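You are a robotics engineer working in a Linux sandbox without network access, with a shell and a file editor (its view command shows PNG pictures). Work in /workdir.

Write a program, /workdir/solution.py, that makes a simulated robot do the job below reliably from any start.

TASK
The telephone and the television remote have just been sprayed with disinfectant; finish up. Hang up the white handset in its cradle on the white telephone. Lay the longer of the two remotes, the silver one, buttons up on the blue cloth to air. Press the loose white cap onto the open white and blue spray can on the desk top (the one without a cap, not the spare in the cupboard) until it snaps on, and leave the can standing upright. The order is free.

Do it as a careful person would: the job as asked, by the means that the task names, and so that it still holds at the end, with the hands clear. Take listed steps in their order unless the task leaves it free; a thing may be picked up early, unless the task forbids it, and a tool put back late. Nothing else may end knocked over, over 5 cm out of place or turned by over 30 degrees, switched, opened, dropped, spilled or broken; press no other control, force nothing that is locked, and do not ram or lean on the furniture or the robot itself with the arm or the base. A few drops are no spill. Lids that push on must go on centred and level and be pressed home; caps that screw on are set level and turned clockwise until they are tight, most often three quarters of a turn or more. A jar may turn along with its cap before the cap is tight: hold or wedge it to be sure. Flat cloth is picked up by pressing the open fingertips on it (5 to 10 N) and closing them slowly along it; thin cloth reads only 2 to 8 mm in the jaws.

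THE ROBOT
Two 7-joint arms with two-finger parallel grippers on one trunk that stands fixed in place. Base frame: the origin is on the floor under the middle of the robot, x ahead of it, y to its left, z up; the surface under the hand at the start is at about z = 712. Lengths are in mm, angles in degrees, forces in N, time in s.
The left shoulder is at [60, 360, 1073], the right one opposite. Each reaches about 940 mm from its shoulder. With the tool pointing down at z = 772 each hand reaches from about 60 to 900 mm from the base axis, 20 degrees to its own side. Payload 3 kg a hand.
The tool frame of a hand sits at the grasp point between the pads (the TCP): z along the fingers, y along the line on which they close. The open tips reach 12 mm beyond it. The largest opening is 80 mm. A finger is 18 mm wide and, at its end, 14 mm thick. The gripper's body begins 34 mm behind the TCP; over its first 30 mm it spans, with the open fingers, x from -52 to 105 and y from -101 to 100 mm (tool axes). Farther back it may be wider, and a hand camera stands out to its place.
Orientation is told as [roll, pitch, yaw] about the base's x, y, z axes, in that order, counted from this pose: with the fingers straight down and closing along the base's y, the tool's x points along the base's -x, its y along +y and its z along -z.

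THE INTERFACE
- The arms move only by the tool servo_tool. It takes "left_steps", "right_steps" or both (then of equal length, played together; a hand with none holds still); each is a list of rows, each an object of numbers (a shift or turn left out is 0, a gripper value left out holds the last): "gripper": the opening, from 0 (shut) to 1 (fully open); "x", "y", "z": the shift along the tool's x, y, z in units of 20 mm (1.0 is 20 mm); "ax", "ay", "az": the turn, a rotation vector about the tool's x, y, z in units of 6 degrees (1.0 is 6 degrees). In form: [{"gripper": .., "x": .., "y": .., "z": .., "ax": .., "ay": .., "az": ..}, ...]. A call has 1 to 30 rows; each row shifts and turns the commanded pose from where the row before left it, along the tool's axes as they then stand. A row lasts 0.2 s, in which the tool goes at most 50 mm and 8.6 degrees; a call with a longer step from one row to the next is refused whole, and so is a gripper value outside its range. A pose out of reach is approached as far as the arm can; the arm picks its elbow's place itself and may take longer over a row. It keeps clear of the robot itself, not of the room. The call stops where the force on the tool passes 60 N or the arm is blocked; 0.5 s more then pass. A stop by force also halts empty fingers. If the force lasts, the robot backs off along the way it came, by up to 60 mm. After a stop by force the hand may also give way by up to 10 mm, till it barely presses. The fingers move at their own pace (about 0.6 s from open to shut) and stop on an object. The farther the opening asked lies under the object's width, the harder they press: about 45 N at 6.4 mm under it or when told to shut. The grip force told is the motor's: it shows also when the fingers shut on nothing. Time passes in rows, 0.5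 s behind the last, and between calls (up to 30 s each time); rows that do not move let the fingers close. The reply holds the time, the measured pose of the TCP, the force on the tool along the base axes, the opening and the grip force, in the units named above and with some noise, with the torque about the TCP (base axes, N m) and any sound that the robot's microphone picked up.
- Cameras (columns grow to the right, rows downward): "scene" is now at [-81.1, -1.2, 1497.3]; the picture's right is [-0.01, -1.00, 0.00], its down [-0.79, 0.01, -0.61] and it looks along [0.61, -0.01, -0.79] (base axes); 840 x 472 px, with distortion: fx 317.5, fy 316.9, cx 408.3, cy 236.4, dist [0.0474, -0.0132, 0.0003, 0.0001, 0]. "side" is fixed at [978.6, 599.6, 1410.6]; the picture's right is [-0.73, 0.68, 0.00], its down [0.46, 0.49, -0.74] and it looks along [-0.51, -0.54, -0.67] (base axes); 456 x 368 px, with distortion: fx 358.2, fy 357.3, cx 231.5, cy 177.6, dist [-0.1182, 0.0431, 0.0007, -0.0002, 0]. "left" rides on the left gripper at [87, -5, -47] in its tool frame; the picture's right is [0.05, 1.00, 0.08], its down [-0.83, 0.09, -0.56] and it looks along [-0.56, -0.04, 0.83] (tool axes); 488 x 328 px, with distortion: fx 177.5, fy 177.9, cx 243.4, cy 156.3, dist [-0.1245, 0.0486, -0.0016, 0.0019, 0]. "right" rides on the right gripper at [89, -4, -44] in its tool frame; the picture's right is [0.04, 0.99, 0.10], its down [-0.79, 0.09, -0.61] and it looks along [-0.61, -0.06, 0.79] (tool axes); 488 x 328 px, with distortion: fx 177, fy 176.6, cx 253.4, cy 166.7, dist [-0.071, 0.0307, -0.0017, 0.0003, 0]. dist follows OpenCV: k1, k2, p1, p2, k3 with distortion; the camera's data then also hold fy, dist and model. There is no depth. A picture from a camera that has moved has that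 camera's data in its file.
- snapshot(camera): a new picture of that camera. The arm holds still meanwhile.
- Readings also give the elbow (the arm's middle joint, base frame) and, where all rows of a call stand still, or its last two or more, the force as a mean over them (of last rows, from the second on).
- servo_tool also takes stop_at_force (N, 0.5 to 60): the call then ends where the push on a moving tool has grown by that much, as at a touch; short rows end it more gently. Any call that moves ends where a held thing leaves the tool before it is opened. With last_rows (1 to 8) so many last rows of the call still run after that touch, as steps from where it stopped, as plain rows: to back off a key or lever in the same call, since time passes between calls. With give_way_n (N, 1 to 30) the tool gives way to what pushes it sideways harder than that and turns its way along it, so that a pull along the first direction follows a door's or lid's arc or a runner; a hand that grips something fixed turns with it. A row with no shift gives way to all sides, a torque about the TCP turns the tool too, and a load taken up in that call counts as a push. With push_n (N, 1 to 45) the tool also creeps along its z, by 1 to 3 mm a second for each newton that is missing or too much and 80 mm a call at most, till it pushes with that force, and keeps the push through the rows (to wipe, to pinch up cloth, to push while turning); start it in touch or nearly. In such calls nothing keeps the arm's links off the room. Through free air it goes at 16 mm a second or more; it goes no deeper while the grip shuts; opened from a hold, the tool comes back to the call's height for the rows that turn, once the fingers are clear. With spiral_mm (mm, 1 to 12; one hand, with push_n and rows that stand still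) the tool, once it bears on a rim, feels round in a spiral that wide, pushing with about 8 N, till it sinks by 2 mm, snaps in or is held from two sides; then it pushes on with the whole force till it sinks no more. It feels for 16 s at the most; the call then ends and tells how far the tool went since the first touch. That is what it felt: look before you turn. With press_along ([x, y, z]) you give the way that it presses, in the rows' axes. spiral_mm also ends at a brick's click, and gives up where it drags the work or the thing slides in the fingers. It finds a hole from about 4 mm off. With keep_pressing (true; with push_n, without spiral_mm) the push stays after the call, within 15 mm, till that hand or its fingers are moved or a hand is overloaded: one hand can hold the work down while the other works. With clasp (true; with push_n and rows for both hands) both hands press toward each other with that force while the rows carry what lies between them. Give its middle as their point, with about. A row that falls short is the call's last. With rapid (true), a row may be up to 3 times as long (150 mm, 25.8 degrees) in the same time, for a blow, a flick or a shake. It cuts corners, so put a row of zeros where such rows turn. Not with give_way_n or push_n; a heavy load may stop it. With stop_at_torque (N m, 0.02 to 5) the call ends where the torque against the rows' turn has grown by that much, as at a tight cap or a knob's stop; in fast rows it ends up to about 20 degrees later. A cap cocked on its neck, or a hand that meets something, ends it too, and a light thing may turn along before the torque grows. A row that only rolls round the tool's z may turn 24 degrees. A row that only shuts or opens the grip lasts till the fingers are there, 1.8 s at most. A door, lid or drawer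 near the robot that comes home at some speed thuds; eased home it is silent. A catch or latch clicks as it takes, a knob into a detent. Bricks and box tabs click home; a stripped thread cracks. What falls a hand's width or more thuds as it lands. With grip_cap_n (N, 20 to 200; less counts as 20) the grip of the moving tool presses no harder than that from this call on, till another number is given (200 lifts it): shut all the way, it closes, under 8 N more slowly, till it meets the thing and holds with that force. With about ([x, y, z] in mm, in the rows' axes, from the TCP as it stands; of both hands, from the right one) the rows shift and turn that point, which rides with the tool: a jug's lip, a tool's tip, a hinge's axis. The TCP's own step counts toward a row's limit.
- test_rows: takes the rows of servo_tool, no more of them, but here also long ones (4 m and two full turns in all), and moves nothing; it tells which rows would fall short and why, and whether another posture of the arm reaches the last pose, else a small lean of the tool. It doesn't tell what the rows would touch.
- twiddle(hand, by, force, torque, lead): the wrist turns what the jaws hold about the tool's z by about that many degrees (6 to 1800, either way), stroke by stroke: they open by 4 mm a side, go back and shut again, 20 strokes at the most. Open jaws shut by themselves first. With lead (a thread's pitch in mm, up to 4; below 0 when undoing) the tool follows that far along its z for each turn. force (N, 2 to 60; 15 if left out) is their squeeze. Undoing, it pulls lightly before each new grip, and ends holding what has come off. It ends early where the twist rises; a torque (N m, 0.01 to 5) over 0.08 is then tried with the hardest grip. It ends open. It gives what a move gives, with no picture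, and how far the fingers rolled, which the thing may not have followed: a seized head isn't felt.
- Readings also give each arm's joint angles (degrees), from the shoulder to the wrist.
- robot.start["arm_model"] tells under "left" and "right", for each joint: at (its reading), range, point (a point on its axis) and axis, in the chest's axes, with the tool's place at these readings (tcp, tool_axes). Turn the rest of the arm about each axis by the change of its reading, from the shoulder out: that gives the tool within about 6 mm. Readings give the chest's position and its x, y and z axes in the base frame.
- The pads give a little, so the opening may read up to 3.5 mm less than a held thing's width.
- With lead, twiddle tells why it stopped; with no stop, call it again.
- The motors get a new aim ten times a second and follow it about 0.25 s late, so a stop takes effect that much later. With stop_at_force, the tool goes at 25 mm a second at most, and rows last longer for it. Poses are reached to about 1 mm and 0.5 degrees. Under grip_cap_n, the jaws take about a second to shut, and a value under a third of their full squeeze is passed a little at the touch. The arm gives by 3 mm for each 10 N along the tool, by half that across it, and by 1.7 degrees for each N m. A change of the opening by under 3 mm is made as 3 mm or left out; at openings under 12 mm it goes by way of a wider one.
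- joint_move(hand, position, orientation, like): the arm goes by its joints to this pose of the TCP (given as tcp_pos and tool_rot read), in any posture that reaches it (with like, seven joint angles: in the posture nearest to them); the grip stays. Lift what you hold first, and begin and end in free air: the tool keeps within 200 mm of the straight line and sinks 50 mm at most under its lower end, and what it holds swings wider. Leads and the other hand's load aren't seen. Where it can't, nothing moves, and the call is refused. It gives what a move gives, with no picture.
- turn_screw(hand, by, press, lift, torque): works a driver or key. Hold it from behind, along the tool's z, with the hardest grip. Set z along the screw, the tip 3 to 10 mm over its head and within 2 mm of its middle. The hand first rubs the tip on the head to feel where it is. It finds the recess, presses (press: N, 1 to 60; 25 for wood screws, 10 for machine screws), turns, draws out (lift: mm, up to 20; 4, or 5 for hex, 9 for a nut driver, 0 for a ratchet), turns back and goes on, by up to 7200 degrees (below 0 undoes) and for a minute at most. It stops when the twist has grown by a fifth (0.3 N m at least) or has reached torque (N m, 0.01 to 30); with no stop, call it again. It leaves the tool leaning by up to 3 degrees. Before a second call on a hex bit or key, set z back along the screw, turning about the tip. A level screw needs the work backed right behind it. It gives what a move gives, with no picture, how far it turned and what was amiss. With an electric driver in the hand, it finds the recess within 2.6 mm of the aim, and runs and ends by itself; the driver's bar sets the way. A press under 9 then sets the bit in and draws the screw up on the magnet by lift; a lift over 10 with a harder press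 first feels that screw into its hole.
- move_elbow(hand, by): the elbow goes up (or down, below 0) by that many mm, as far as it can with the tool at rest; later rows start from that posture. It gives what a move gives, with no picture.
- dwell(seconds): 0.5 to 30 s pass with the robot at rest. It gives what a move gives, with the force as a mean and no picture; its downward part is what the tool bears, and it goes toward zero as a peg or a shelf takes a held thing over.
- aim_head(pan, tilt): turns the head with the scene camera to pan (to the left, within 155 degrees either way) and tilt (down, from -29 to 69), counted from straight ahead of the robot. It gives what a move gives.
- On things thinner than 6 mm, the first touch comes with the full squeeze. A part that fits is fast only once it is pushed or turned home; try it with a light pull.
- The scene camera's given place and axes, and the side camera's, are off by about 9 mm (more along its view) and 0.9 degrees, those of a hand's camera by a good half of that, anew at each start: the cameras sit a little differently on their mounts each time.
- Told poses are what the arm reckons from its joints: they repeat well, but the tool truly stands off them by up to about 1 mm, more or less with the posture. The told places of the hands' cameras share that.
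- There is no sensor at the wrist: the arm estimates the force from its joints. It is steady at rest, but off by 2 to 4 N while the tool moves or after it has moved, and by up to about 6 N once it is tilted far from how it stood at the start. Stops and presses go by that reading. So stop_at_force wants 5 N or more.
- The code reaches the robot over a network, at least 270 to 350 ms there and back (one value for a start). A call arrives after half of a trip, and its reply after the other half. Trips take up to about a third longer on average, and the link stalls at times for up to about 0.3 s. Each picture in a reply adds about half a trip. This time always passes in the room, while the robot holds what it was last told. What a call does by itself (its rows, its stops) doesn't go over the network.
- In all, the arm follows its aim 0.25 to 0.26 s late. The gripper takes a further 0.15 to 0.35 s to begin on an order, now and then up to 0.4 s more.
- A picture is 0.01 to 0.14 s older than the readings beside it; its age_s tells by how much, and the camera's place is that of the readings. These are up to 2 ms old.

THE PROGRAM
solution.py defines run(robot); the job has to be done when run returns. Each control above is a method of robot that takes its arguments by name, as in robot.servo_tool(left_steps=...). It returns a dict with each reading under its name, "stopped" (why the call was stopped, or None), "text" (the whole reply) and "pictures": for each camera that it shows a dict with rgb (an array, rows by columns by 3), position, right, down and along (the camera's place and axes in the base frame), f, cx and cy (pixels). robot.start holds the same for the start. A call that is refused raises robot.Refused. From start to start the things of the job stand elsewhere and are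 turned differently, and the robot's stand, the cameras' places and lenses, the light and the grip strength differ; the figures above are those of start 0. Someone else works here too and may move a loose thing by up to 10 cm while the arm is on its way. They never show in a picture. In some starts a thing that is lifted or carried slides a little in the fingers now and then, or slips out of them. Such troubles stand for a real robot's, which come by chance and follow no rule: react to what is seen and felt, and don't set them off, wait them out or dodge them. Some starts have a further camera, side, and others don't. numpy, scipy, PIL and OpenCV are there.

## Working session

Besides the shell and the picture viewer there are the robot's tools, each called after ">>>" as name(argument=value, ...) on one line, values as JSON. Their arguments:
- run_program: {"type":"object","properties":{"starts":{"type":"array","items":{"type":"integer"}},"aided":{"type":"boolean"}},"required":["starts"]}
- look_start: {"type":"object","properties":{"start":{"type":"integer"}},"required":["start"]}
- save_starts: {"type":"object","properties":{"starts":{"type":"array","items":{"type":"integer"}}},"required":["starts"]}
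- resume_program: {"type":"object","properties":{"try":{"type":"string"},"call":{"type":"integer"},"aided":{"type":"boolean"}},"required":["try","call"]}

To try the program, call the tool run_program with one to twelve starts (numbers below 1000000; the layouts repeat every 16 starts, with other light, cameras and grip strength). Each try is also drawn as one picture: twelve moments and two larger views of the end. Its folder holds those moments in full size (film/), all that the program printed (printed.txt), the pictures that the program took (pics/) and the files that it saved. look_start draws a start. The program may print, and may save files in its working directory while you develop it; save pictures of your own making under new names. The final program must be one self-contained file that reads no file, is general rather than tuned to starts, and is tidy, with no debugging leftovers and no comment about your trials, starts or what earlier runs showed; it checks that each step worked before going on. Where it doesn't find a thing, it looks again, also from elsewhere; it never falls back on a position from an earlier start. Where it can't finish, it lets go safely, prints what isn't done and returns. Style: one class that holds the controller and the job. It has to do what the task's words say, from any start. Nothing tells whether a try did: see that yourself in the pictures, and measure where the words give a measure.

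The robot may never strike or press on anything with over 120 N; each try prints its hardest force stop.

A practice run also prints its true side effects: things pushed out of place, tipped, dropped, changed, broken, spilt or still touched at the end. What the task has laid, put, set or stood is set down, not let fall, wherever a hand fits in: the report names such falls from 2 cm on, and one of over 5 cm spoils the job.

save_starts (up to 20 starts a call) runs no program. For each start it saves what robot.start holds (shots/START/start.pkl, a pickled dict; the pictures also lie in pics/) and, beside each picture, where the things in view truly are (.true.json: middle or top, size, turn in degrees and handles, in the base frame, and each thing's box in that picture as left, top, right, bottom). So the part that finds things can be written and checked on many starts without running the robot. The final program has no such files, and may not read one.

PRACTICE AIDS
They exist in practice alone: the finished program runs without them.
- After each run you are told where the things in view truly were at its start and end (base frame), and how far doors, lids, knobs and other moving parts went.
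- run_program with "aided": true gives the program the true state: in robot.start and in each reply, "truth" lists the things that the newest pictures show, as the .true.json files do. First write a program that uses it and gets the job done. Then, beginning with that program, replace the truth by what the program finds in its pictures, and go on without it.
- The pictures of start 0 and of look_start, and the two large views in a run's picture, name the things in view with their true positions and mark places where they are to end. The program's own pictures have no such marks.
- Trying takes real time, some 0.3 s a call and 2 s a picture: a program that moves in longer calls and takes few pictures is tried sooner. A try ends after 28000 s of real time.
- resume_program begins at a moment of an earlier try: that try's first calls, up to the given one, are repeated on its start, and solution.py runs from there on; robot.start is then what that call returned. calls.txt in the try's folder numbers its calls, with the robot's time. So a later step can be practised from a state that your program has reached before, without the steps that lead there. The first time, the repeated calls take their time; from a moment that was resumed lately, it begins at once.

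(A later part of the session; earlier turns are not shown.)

View /workdir/dev/m0.png

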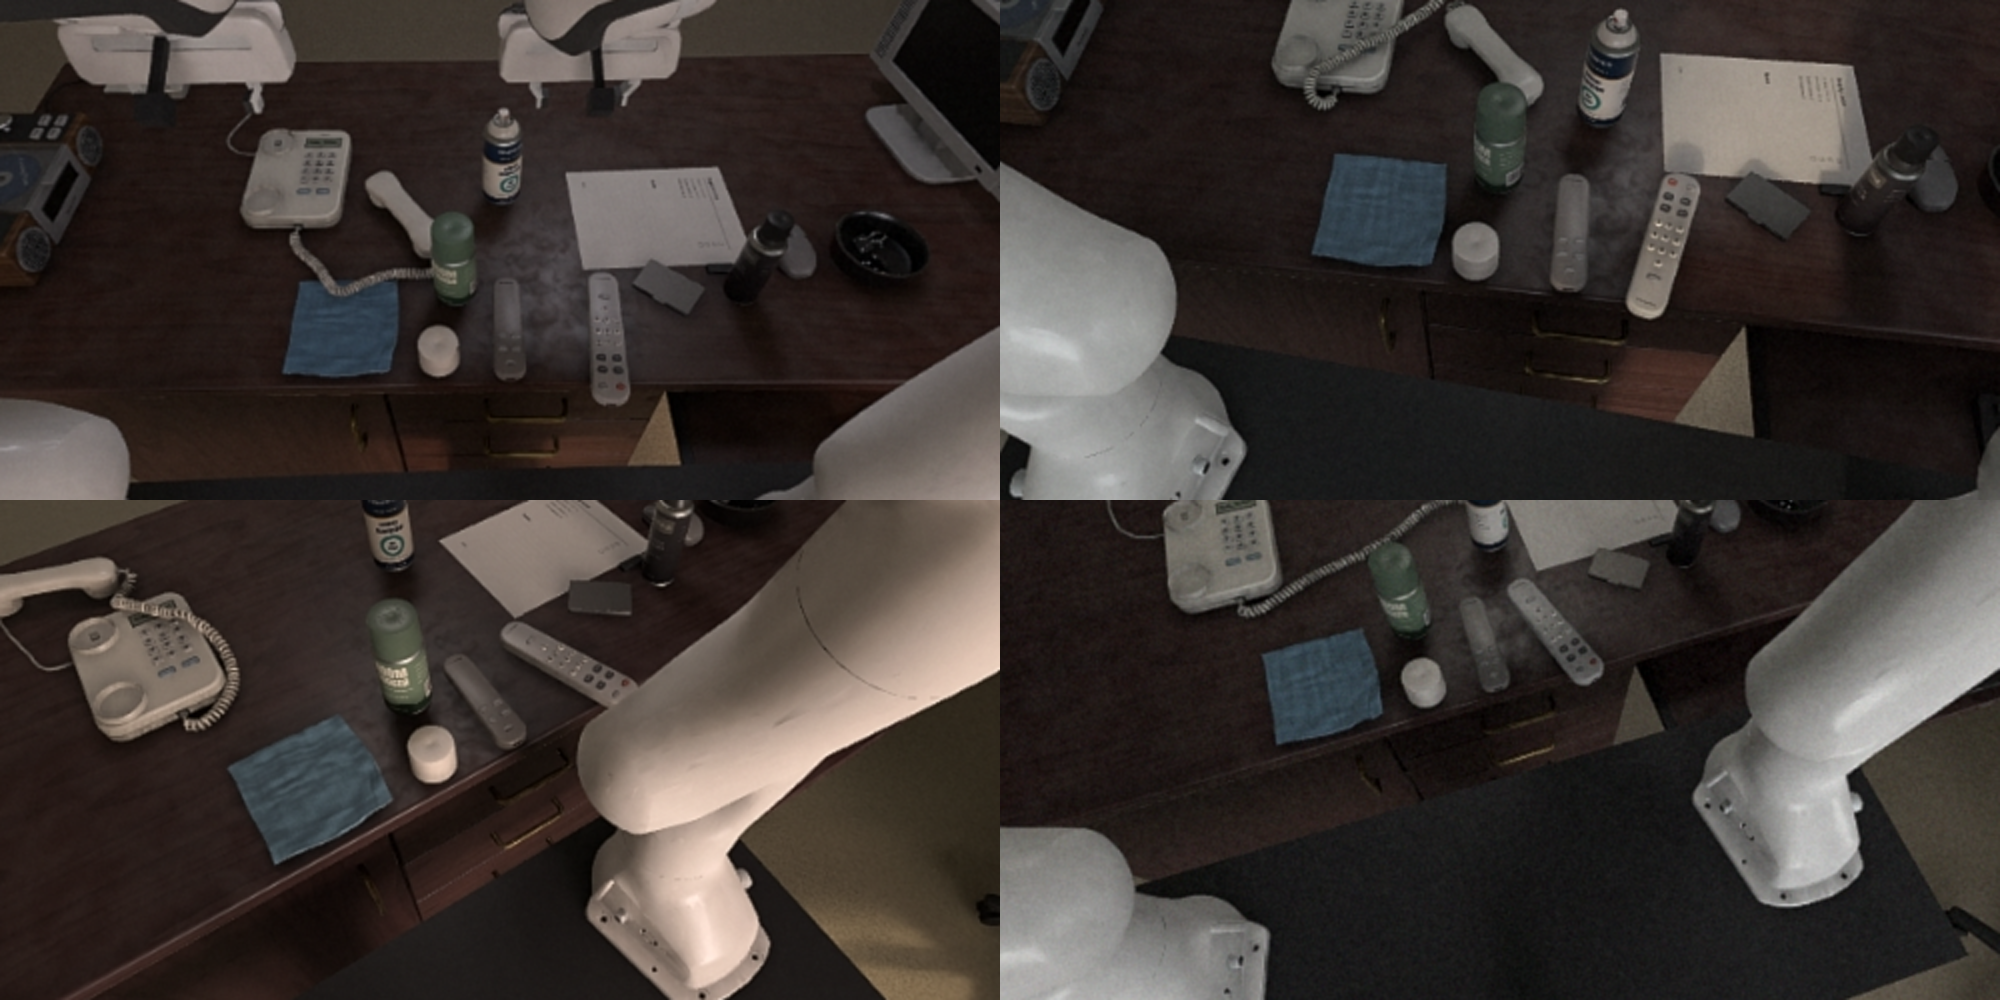

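View /workdir/dev/m1.png

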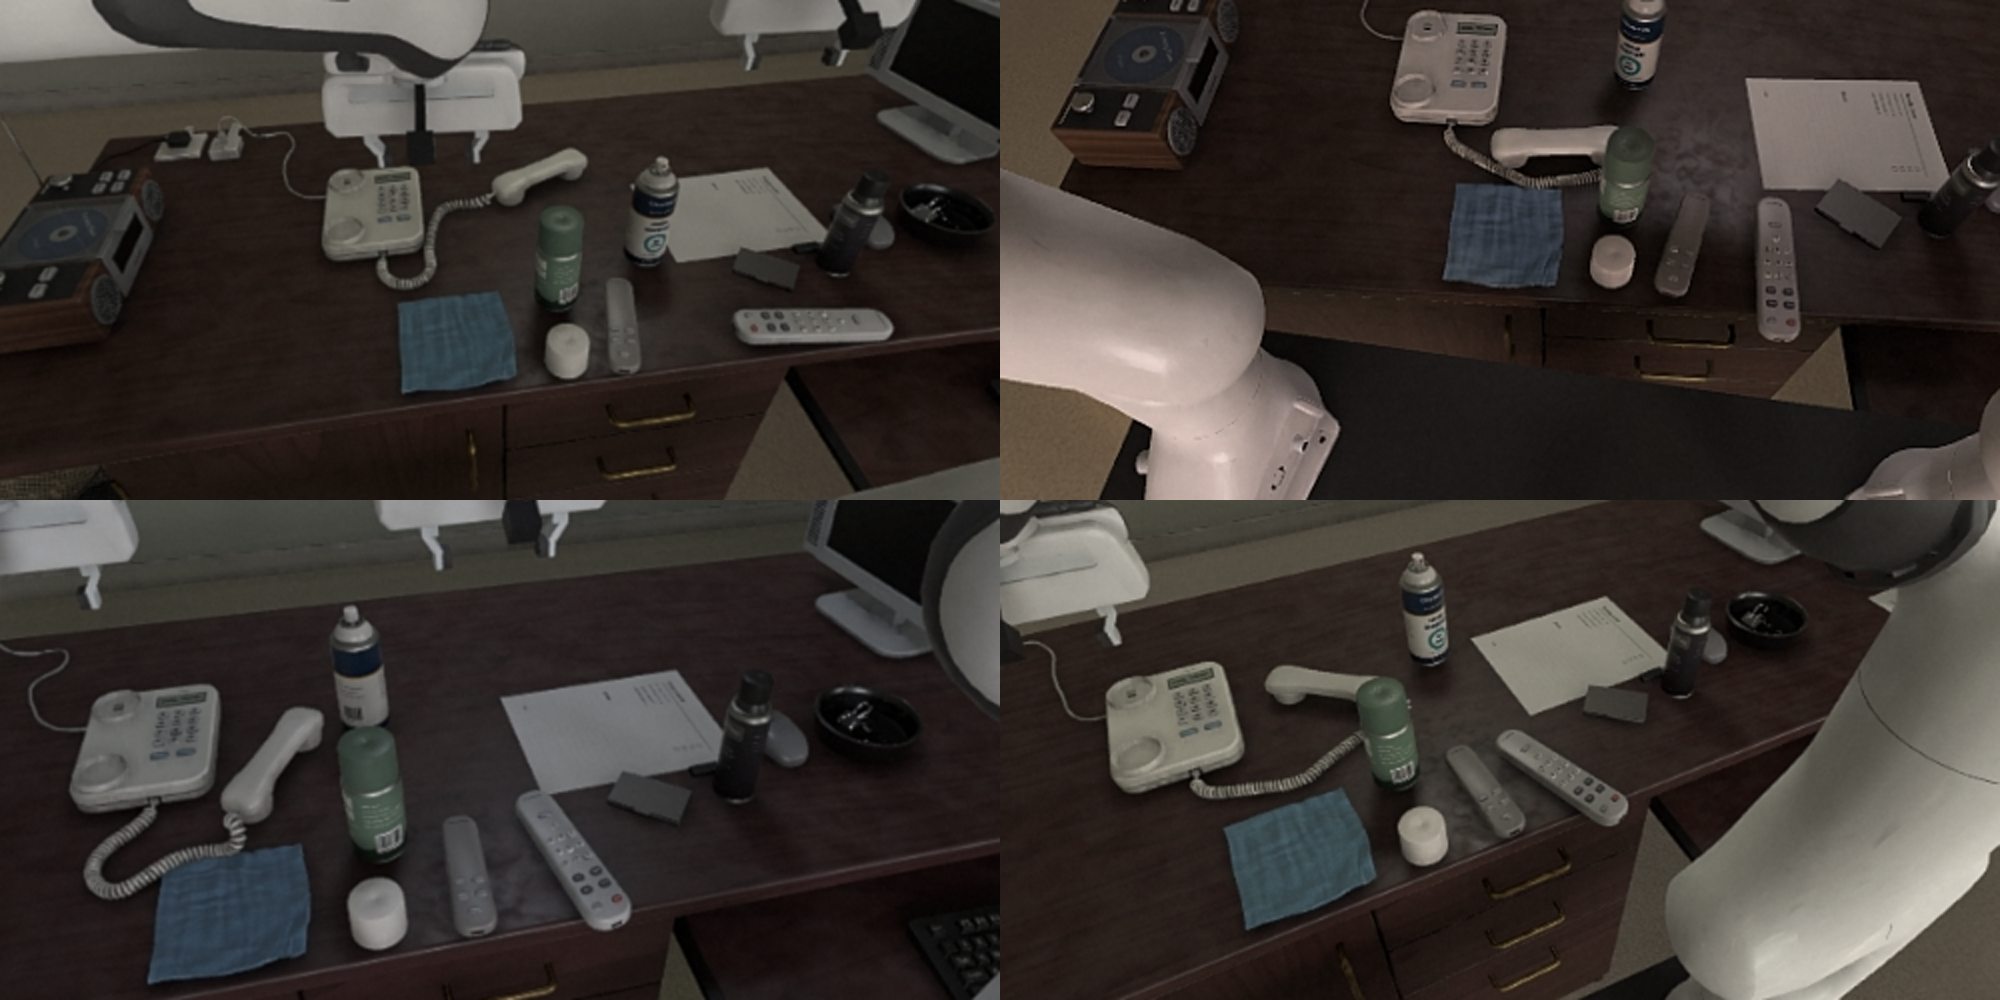

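View /workdir/dev/m2.png

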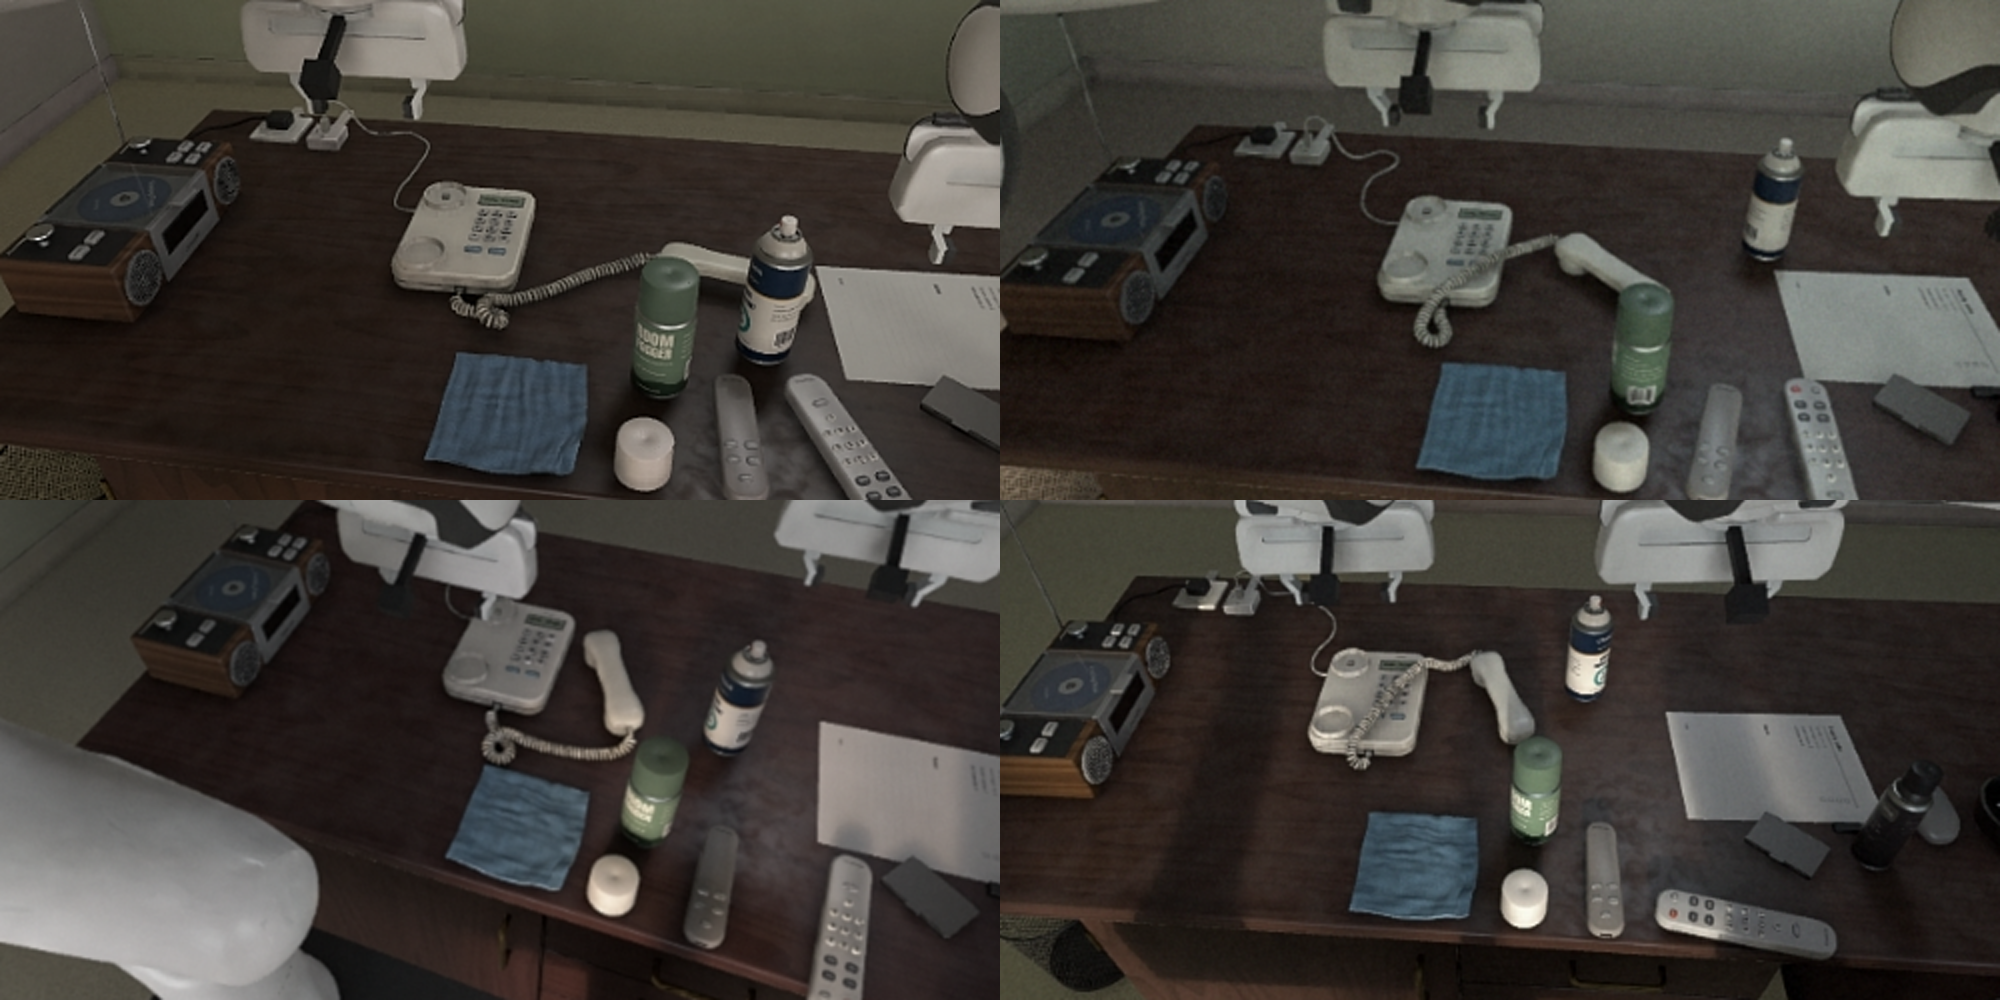

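View /workdir/dev/m3.png

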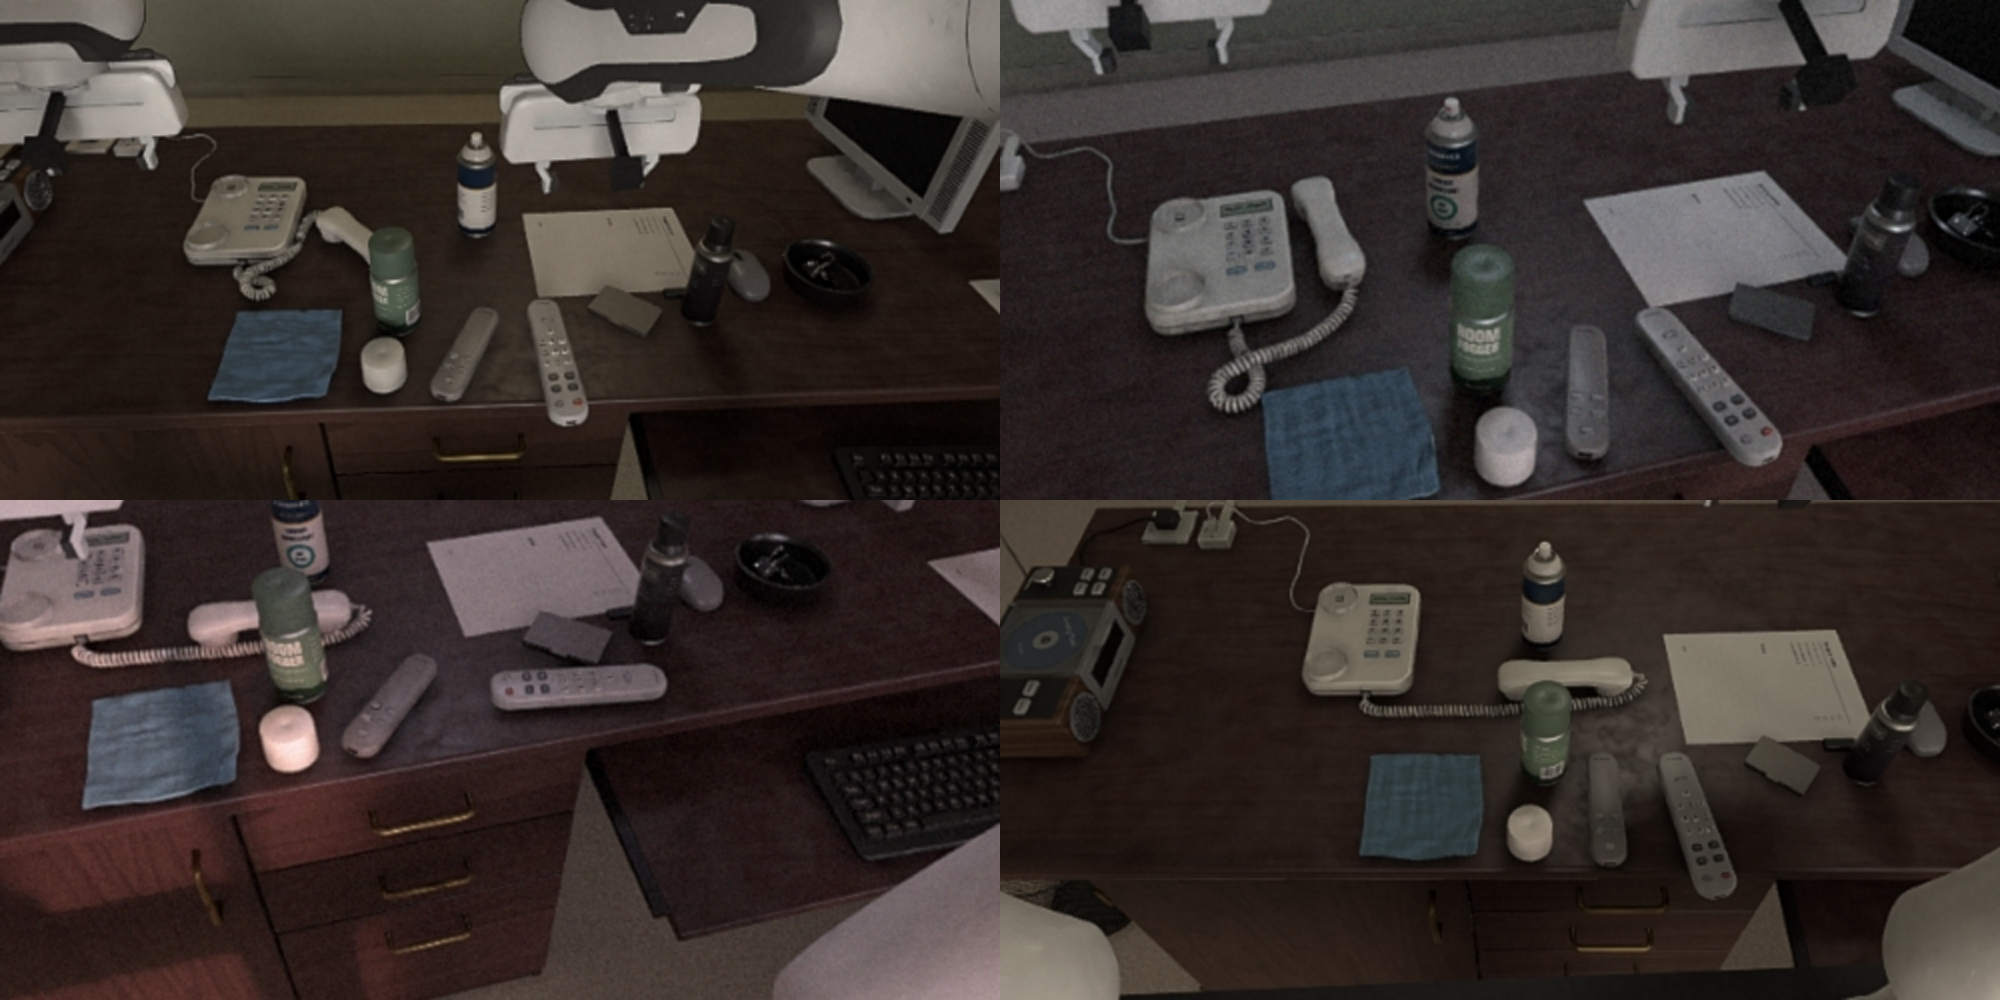

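```bash
cd /workdir && cat > solution.py <<'E'
import numpy as np, pickle, os, time, sys
from scipy.spatial.transform import Rotation as Rot
DOWN=np.diag([-1.,1.,-1.])
def rot(rpy): return Rot.from_euler('xyz',rpy,degrees=True).as_matrix()@DOWN
class C:
    def __init__(s,robot): s.r=robot; s.now=robot.start; s.log=[]
    def pose(s,h): return np.array(s.now[h+'_tcp_pos'],float),rot(s.now[h+'_tool_rot'])
    def rows(s,h,p1,R1,step=40,ang=8):
        p0,R0=s.pose(h); p1=np.array(p1,float)
        rv=Rot.from_matrix(R0.T@R1).as_rotvec()
        n=int(max(1,np.ceil(np.linalg.norm(p1-p0)/step),np.ceil(np.degrees(np.linalg.norm(rv))/ang)))
        out=[];R=R0
        for i in range(n):
            d=R.T@(p1-p0)/n/20; a=np.degrees(rv)/n/6
            out.append(dict(x=d[0],y=d[1],z=d[2],ax=a[0],ay=a[1],az=a[2])); R=R@Rot.from_rotvec(rv/n).as_matrix()
        return out
    def move(s,h,p,R,**k):
        rows=s.rows(h,p,R)
        for i in range(0,len(rows),30):
            t=time.time()
            s.now=s.r.servo_tool(**{h+'_steps':rows[i:i+30]},**k)
            print('real',time.time()-t,list(s.now['pictures']),s.now['stopped'])
        p0,R0=s.pose(h)
        print(h,'err',(p0-p).round(2),np.degrees(Rot.from_matrix(R0.T@R).as_rotvec()).round(2),s.now[h+'_joint angles'],s.now['t'])
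    def snap(s,c):
        t=time.time(); r=s.r.snapshot(camera=c); s.log.append(r); print('snap',time.time()-t,list(r))
        return r
def run(robot):
    print(os.getcwd(),os.listdir('.'),sys.version,os.cpu_count(),[a for a in dir(robot) if not a.startswith('_')])
    c=C(robot)
    r=robot.test_rows(left_steps=c.rows('left',[950,300,850],rot([0,0,0])));print(r)
    r=robot.test_rows(left_steps=c.rows('left',[650,300,950],rot([0,0,170])));print(r)
    r=robot.test_rows(left_steps=c.rows('left',[650,300,950],rot([0,0,-170])));print(r)
    c.move('left',[665,290,850],rot([0,0,0])); print(c.now['text'])
    r=c.snap('left'); print(r['text'])
    c.move('left',[665,290,850],rot([0,0,90])); c.snap('left')
    c.move('left',[700,290,860],rot([0,30,0])); c.snap('left')
    c.move('right',[635,-61,920],rot([0,0,0])); c.snap('right')
    c.move('right',[349,-193,900],rot([0,0,0])); c.snap('right')
    c.move('right',[349,-193,790],rot([0,0,0])); c.snap('right')
    r=robot.aim_head(pan=0,tilt=50); print(r['text'],list(r['pictures']))
    c.snap('scene')
    pickle.dump(c.log,open('log.pkl','wb'))
E
```

```text
(no output)
```

>>> run_program(starts=[0], aided=true)

```text
start 0: the program ran to its end; ended at 21 s after 17 calls; force stops 0; side effects: tv remote lies mostly off the cloth; picture: runs/002_start0/film.png
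truly, at the start (base frame, mm): telephone handset middle [572.0, 95.0, 733.0], turned -55.0 degrees; telephone cradle top [665.0, 323.0, 744.0], turned -91.0 degrees; television remote middle [349.0, -193.0, 723.0], turned 175.0 degrees; blue screen cloth middle [379.0, 176.0, 715.0], its own corners [[455.0, 250.0, 716.0], [309.0, 252.0, 715.0], [307.0, 107.0, 715.0], [451.0, 105.0, 715.0]], 100% lying open; disinfectant spray can middle [635.0, -61.0, 792.0], turned -64.0 degrees; disinfectant spray button middle [635.0, -61.0, 881.0], slid to -0.0 (shut 0.0, open 2.0); green fogger cap middle [439.0, 17.0, 838.0], turned -122.0 degrees; television remote last channel button middle [406.0, -198.0, 735.0], slid to -0.0 (shut 0.0, open 1.0); green fogger can middle [439.0, 17.0, 774.0], turned -122.0 degrees; black cleaner cap middle [424.0, -404.0, 869.0], turned 174.0 degrees; television remote number eight button middle [367.0, -194.0, 735.0], slid to -0.0 (shut 0.0, open 1.0); television remote number seven button middle [366.0, -207.0, 735.0], slid to -0.0 (shut 0.0, open 1.0); television remote number six button middle [350.0, -180.0, 735.0], slid to -0.0 (shut 0.0, open 1.0); television remote number five button middle [349.0, -193.0, 735.0], slid to -0.0 (shut 0.0, open 1.0); television remote number four button middle [348.0, -206.0, 735.0], slid to -0.0 (shut 0.0, open 1.0); television remote number three button middle [332.0, -178.0, 735.0], slid to -0.0 (shut 0.0, open 1.0)
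truly, at the end (base frame, mm): telephone handset middle [572.0, 95.0, 733.0], turned -55.0 degrees; telephone cradle top [665.0, 323.0, 744.0], turned -91.0 degrees; television remote middle [349.0, -193.0, 723.0], turned 175.0 degrees; blue screen cloth middle [379.0, 176.0, 715.0], its own corners [[455.0, 250.0, 716.0], [309.0, 252.0, 715.0], [307.0, 107.0, 715.0], [451.0, 105.0, 715.0]], 100% lying open; disinfectant spray can middle [635.0, -61.0, 792.0], turned -64.0 degrees; television remote number five button middle [349.0, -193.0, 735.0], slid to -0.0 (shut 0.0, open 1.0); television remote number six button middle [350.0, -180.0, 735.0], slid to -0.0 (shut 0.0, open 1.0); television remote number four button middle [348.0, -206.0, 735.0], slid to -0.0 (shut 0.0, open 1.0); television remote number eight button middle [367.0, -194.0, 735.0], slid to -0.0 (shut 0.0, open 1.0); television remote number two button middle [331.0, -191.0, 735.0], slid to -0.0 (shut 0.0, open 1.0); television remote number nine button middle [368.0, -181.0, 735.0], slid to -0.0 (shut 0.0, open 1.0); television remote number seven button middle [366.0, -207.0, 735.0], slid to -0.0 (shut 0.0, open 1.0); television remote number three button middle [332.0, -178.0, 735.0], slid to -0.0 (shut 0.0, open 1.0); television remote number one button middle [330.0, -204.0, 735.0], slid to -0.0 (shut 0.0, open 1.0); television remote number zero button middle [385.0, -196.0, 735.0], slid to -0.0 (shut 0.0, open 1.0); television remote channel down button middle [309.0, -179.0, 735.0], slid to -0.0 (shut 0.0, open 1.0)
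truly, parts that move: disinfectant spray button slides from 0 (shut) to 2 (open) mm: -0 at the start, -0 to -0 on the way, -0 at the end; television remote last channel button slides from 0 (shut) to 1 (open) mm: -0 at the start, -0 to -0 on the way, -0 at the end; television remote number eight button slides from 0 (shut) to 1 (open) mm: -0 at the start, -0 to -0 on the way, -0 at the end; television remote number seven button slides from 0 (shut) to 1 (open) mm: -0 at the start, -0 to -0 on the way, -0 at the end; television remote number six button slides from 0 (shut) to 1 (open) mm: -0 at the start, -0 to -0 on the way, -0 at the end; television remote number five button slides from 0 (shut) to 1 (open) mm: -0 at the start, -0 to -0 on the way, -0 at the end; television remote number four button slides from 0 (shut) to 1 (open) mm: -0 at the start, -0 to -0 on the way, -0 at the end; television remote number three button slides from 0 (shut) to 1 (open) mm: -0 at the start, -0 to -0 on the way, -0 at the end
ft_torque: [-0.04, 0.21, 0.09]
left_gripper_width: 79.9
left_finger_force: 0.0
left_joint angles: [2.2, 28.4, 4.4, 114.1, -3.4, 37.8, 8.8]
left_elbow: [282.0, 345.1, 1311.9]
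right_tcp_pos: [521.2, -146.1, 1007.1]
right_tool_rot: [0.0, 0.0, 0.1]
right_force: [1.5, -0.5, -0.8]
right_ft_torque: [0.19, 0.25, 0.03]
right_gripper_width: 79.9
right_finger_force: 0.1
right_joint angles: [20.7, -2.1, 4.2, 131.2, 0.2, 50.9, 24.6]
right_elbow: [123.9, -329.1, 1392.1]
left joints allow a turn about the tool's z of: [250.0, -150.0]
chest position: [-0.3, -0.1, 1073.0]
chest axes: [[1.0, 0.0, 0.0003], [0.0, 1.0, 0.0001], [-0.0003, -0.0001, 1.0]]
head pan, tilt: [-0.8, 52.1]
snap 0.6390872001647949 ['stopped', 'text', 'taken', 'truth', 'pictures']
taken
real 2.274310350418091 [] None
left err [ 0.4 -0.2 -1.3] [-0.1  0.1  0.3] [18.8, 29.1, -12.4, 114.2, 9.6, 37.6, 90.6] 7.1
snap 0.9239072799682617 ['stopped', 'text', 'taken', 'truth', 'pictures']
real 2.2884509563446045 [] None
left err [ 0.  -0.4  0.7] [-0.05 -0.1  -0.43] [1.9, 51.3, 5.2, 69.2, -0.9, 89.5, 6.1] 10.9
snap 0.607764482498169 ['stopped', 'text', 'taken', 'truth', 'pictures']
real 1.3139722347259521 [] None
right err [ 0.4  0.1 -0.4] [-0.1 -0.2  0.1] [23.0, 27.2, 4.9, 103.9, -2.9, 49.3, 29.2] 13.3
snap 0.763500452041626 ['stopped', 'text', 'taken', 'truth', 'pictures']
real 1.8717472553253174 [] None
right err [-1.   0.1 -0.5] [0.  0.1 0.1] [24.1, -17.7, 7.1, 167.9, 4.4, 29.6, 27.0] 16.4
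snap 0.5668525695800781 ['stopped', 'text', 'taken', 'truth', 'pictures']
real 1.0649409294128418 [] None
right err [ 0.8  0.6 -0.4] [-0.1 -0.1  0.1] [23.3, 9.1, 4.5, 165.8, -8.0, 5.3, 35.7] 18.4
snap 0.8156707286834717 ['stopped', 'text', 'taken', 'truth', 'pictures']
t: 20.2
left_tcp_pos: [699.9, 290.2, 860.6]
left_tool_rot: [-0.2, 30.1, -0.2]
left_force: [-0.8, 1.9, 0.2]
left_ft_torque: [-0.16, 0.03, 0.17]
left_gripper_width: 79.9
left_finger_force: 0.1
left_joint angles: [1.9, 51.3, 5.1, 69.3, -0.8, 89.5, 6.3]
left_elbow: [357.9, 342.8, 1207.0]
right_tcp_pos: [349.9, -192.6, 789.8]
right_tool_rot: [0.0, 0.0, 0.1]
right_force: [2.1, 0.0, 0.1]
right_ft_torque: [-0.12, 0.2, 0.0]
right_gripper_width: 79.9
right_finger_force: 0.0
right_joint angles: [23.3, 9.1, 4.6, 165.9, -8.0, 5.1, 35.6]
right_elbow: [178.1, -302.0, 1372.0]
chest position: [0.0, 0.0, 1073.0]
chest axes: [[1.0, 0.0, 0.0], [0.0, 1.0, 0.0], [0.0, 0.0, 1.0]]
head pan, tilt: [0.0, 50.0] []
snap 0.8410577774047852 ['stopped', 'text', 'taken', 'truth', 'pictures']
```

```bash
cd /workdir && ls . runs/* runs/002_start0/*; head -c 3000 runs/002_start0/printed.txt; cat runs/002_start0/calls.txt | cut -c1-200
```

```text
runs/002_start0/calls.txt
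runs/002_start0/film.png
runs/002_start0/log.pkl
runs/002_start0/printed.txt
runs/002_start0/solution.py

.:
dev
pics
runs
shots
solution.py
start0

runs/002_start0:
calls.txt
film
film.png
log.pkl
pics
printed.txt
solution.py

runs/002_start0/film:
00_0s.png
01_0s.png
02_7s.png
03_7s.png
04_13s.png
05_13s.png
06_18s.png
07_18s.png
08_21s.png
09_21s.png
10_21s.png
11_21s.png

runs/002_start0/pics:
000_left.json
000_left.png
000_right.json
000_right.png
000_scene.json
000_scene.png
000_side.json
000_side.png
005_left.json
005_left.png
008_left.json
008_left.png
010_left.json
010_left.png
013_right.json
013_right.png
015_right.json
015_right.png
018_right.json
018_right.png
020_scene.json
020_scene.png
/workdir/runs/002_start0 ['.link', 'solution.py', 'printed.txt', 'pics'] 3.13.15 (main, Aug  5 2026, 12:25:43) [GCC 15.3.0] 2 ['Refused', 'start']
{'stopped': None, 'text': 'left hand would fall short: row 12, 13, 14 (row 12: the arm is stretched; short by 14.0 mm and 0.0 degrees; no clear posture reaches the last pose from here)', 'left hand would fall short': 'row 12, 13, 14 (row 12: the arm is stretched; short by 14.0 mm and 0.0 degrees; no clear posture reaches the last pose from here)', 'truth': [{'name': 'telephone handset', 'centre': [572.0, 95.0, 733.0], 'size': [50.0, 194.0, 42.0], 'yaw': -55.0, 'tilt': 0, 'foot_top_z': [712.0, 754.0]}, {'name': 'telephone cradle', 'top': [665.0, 323.0, 744.0], 'size': [57.0, 195.0], 'yaw': -91.0}, {'name': 'television remote', 'centre': [349.0, -193.0, 723.0], 'size': [204.0, 49.0, 22.0], 'yaw': 175.0, 'tilt': 0, 'foot_top_z': [712.0, 734.0]}, {'name': 'blue screen cloth', 'centre': [379.0, 176.0, 715.0], 'corners': [[307.0, 107.0, 715.0], [451.0, 105.0, 715.0], [455.0, 250.0, 716.0], [309.0, 252.0, 715.0]], 'top_z': 719.0, 'own_corners':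 [[455.0, 250.0, 716.0], [309.0, 252.0, 715.0], [307.0, 107.0, 715.0], [451.0, 105.0, 715.0]], 'lies_open': 1.0}, {'name': 'disinfectant spray can', 'centre': [635.0, -61.0, 792.0], 'size': [62.0, 62.0, 159.0], 'yaw': -64.0, 'tilt': 0, 'foot_top_z': [712.0, 871.0]}, {'name': 'disinfectant spray button', 'centre': [635.0, -61.0, 881.0], 'handles': [[635.0, -61.0, 888.0]], 'moves': 'slides', 'axis': [0.0, 0.0, -1.0], 'now': -0.0, 'shut_open': [0.0, 2.0]}, {'name': 'green fogger cap', 'centre': [439.0, 17.0, 838.0], 'size': [58.0, 57.0, 44.0], 'yaw': -122.0, 'tilt': 0, 'foot_top_z': [816.0, 859.0]}, {'name': 'television remote last channel button', 'centre': [406.0, -198.0, 735.0], 'handles': [[406.0, -198.0, 736.0]], 'moves': 'slides', 'axis': [0.0, 0.0, -1.0], 'now': -0.0, 'shut_open': [0.0, 1.0]}, {'name': 'green fogger can', 'centre': [439.0, 17.0, 774.0], 'size': [62.0, 62.0, 124.0], 'yaw': -122.0, 'tilt': 0, 'foot_top_z': [712.0, 836.0]}, {'name': 'black cleaner cap', 'centre': [424.0, -404.0, 869.0], 'size': [36.0, 35.0, 23.0], 'yaw': 174.0, 'tilt': 0, 'foot_top_z': [858.0, 880.0]}, {'name': 'television remote number eight button', 'centre': [367.0, -194.0, 735.0], 'handles': [[367.0, -194.0, 736.0]], 'moves': 'slides', 'axis': [0.0, 0.0, -1.0], 'now': -0.0, 'shut_open': [0.0, 1.0]}, {'name': 'television remote number seven button', 'centre': [366.0, -207.0, 735.0], 'handles': [[366.0, -207.0, 736.0]], 'moves': 'slides', 'axis': [0.0, 0.0, -1.0], 'now': -0.0, 'shut_open': [0.0, 1.0]}, {'name': 'television remote number six button', 'centre': [350.0, -180.0, 735.0], 'handles': [[350.0, -180.0, 736.0]], 'moves': 'slides', 'axis': [0.0, 0.0, -1.0], 'now': -0.0, 'shut_open': [0.0, 1.0]}, {'name': 'television remote number five button', 'centre': [349.0, -193.0, 735.0], 'handles':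 [[349.0, -193.0, 736.0]], 'moves': 'slides', 'axis': [0.0, 0.0, -1.0], 'now': -0.0, 'shut_o1 0.2 s test_rows
2 0.6 s test_rows
3 0.9 s test_rows
4 3.4 s servo_tool
5 3.7 s snapshot
6 7.1 s servo_tool
7 7.5 s snapshot
8 10.9 s servo_tool
9 11.3 s snapshot
10 13.3 s servo_tool
11 13.6 s snapshot
12 16.4 s servo_tool
13 16.7 s snapshot
14 18.4 s servo_tool
15 18.7 s snapshot
16 20.2 s aim_head
17 20.6 s snapshot
```

```bash
cd /workdir && cut -c1-420 runs/002_start0/printed.txt | sed -n 2,8p; cat > dev/mont.py <<'E'
import cv2,sys,numpy as np
def mont(files,out,cols=3,sc=1.0,gain=1.0):
    ims=[cv2.imread(f) if isinstance(f,str) else f for f in files]
    ims=[cv2.resize(i,None,fx=sc,fy=sc,interpolation=cv2.INTER_CUBIC if sc>1 else cv2.INTER_AREA) for i in ims]
    h=max(i.shape[0] for i in ims);w=max(i.shape[1] for i in ims)
    rows=(len(ims)+cols-1)//cols
    M=np.zeros((rows*h,cols*w,3),np.uint8)
    for k,i in enumerate(ims):
        M[k//cols*h:k//cols*h+i.shape[0],k%cols*w:k%cols*w+i.shape[1]]=np.clip(i*float(gain),0,255)
    cv2.imwrite(out,M)
if __name__=='__main__':
    mont(sys.argv[4:],'/workdir/dev/v.png',int(sys.argv[1]),float(sys.argv[2]),float(sys.argv[3]))
E
cd runs/002_start0/pics; python3 /workdir/dev/mont.py 2 1.8 1.4 005_left.png 008_left.png 010_left.png 013_right.png 015_right.png 018_right.png
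```

```text
{'stopped': None, 'text': 'left hand would fall short: row 12, 13, 14 (row 12: the arm is stretched; short by 14.0 mm and 0.0 degrees; no clear posture reaches the last pose from here)', 'left hand would fall short': 'row 12, 13, 14 (row 12: the arm is stretched; short by 14.0 mm and 0.0 degrees; no clear posture reaches the last pose from here)', 'truth': [{'name': 'telephone handset', 'centre': [572.0, 95.0, 733.0]
{'stopped': None, 'text': 'left hand would fall short: row 21, 22 (row 21: joint 7 at its end (1 is at the shoulder); short by 8.0 mm and 6.0 degrees; another posture of the arm reaches the last pose)', 'left hand would fall short': 'row 21, 22 (row 21: joint 7 at its end (1 is at the shoulder); short by 8.0 mm and 6.0 degrees; another posture of the arm reaches the last pose)', 'truth': [{'name': 'telephone handset'
{'stopped': None, 'text': 'every row is in reach', 'every row is in reach': '', 'truth': [{'name': 'telephone handset', 'centre': [572.0, 95.0, 733.0], 'size': [50.0, 194.0, 42.0], 'yaw': -55.0, 'tilt': 0, 'foot_top_z': [712.0, 754.0]}, {'name': 'telephone cradle', 'top': [665.0, 323.0, 744.0], 'size': [57.0, 195.0], 'yaw': -91.0}, {'name': 'television remote', 'centre': [349.0, -193.0, 723.0], 'size': [204.0, 49.0, 
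real 1.6678400039672852 [] None
left err [0.2 0.1 1.2] [ 0.  -0.1  0. ] [2.2, 28.4, 4.4, 114.1, -3.4, 37.8, 8.8] 3.4
t: 3.4
left_tcp_pos: [665.2, 290.1, 851.2]
```

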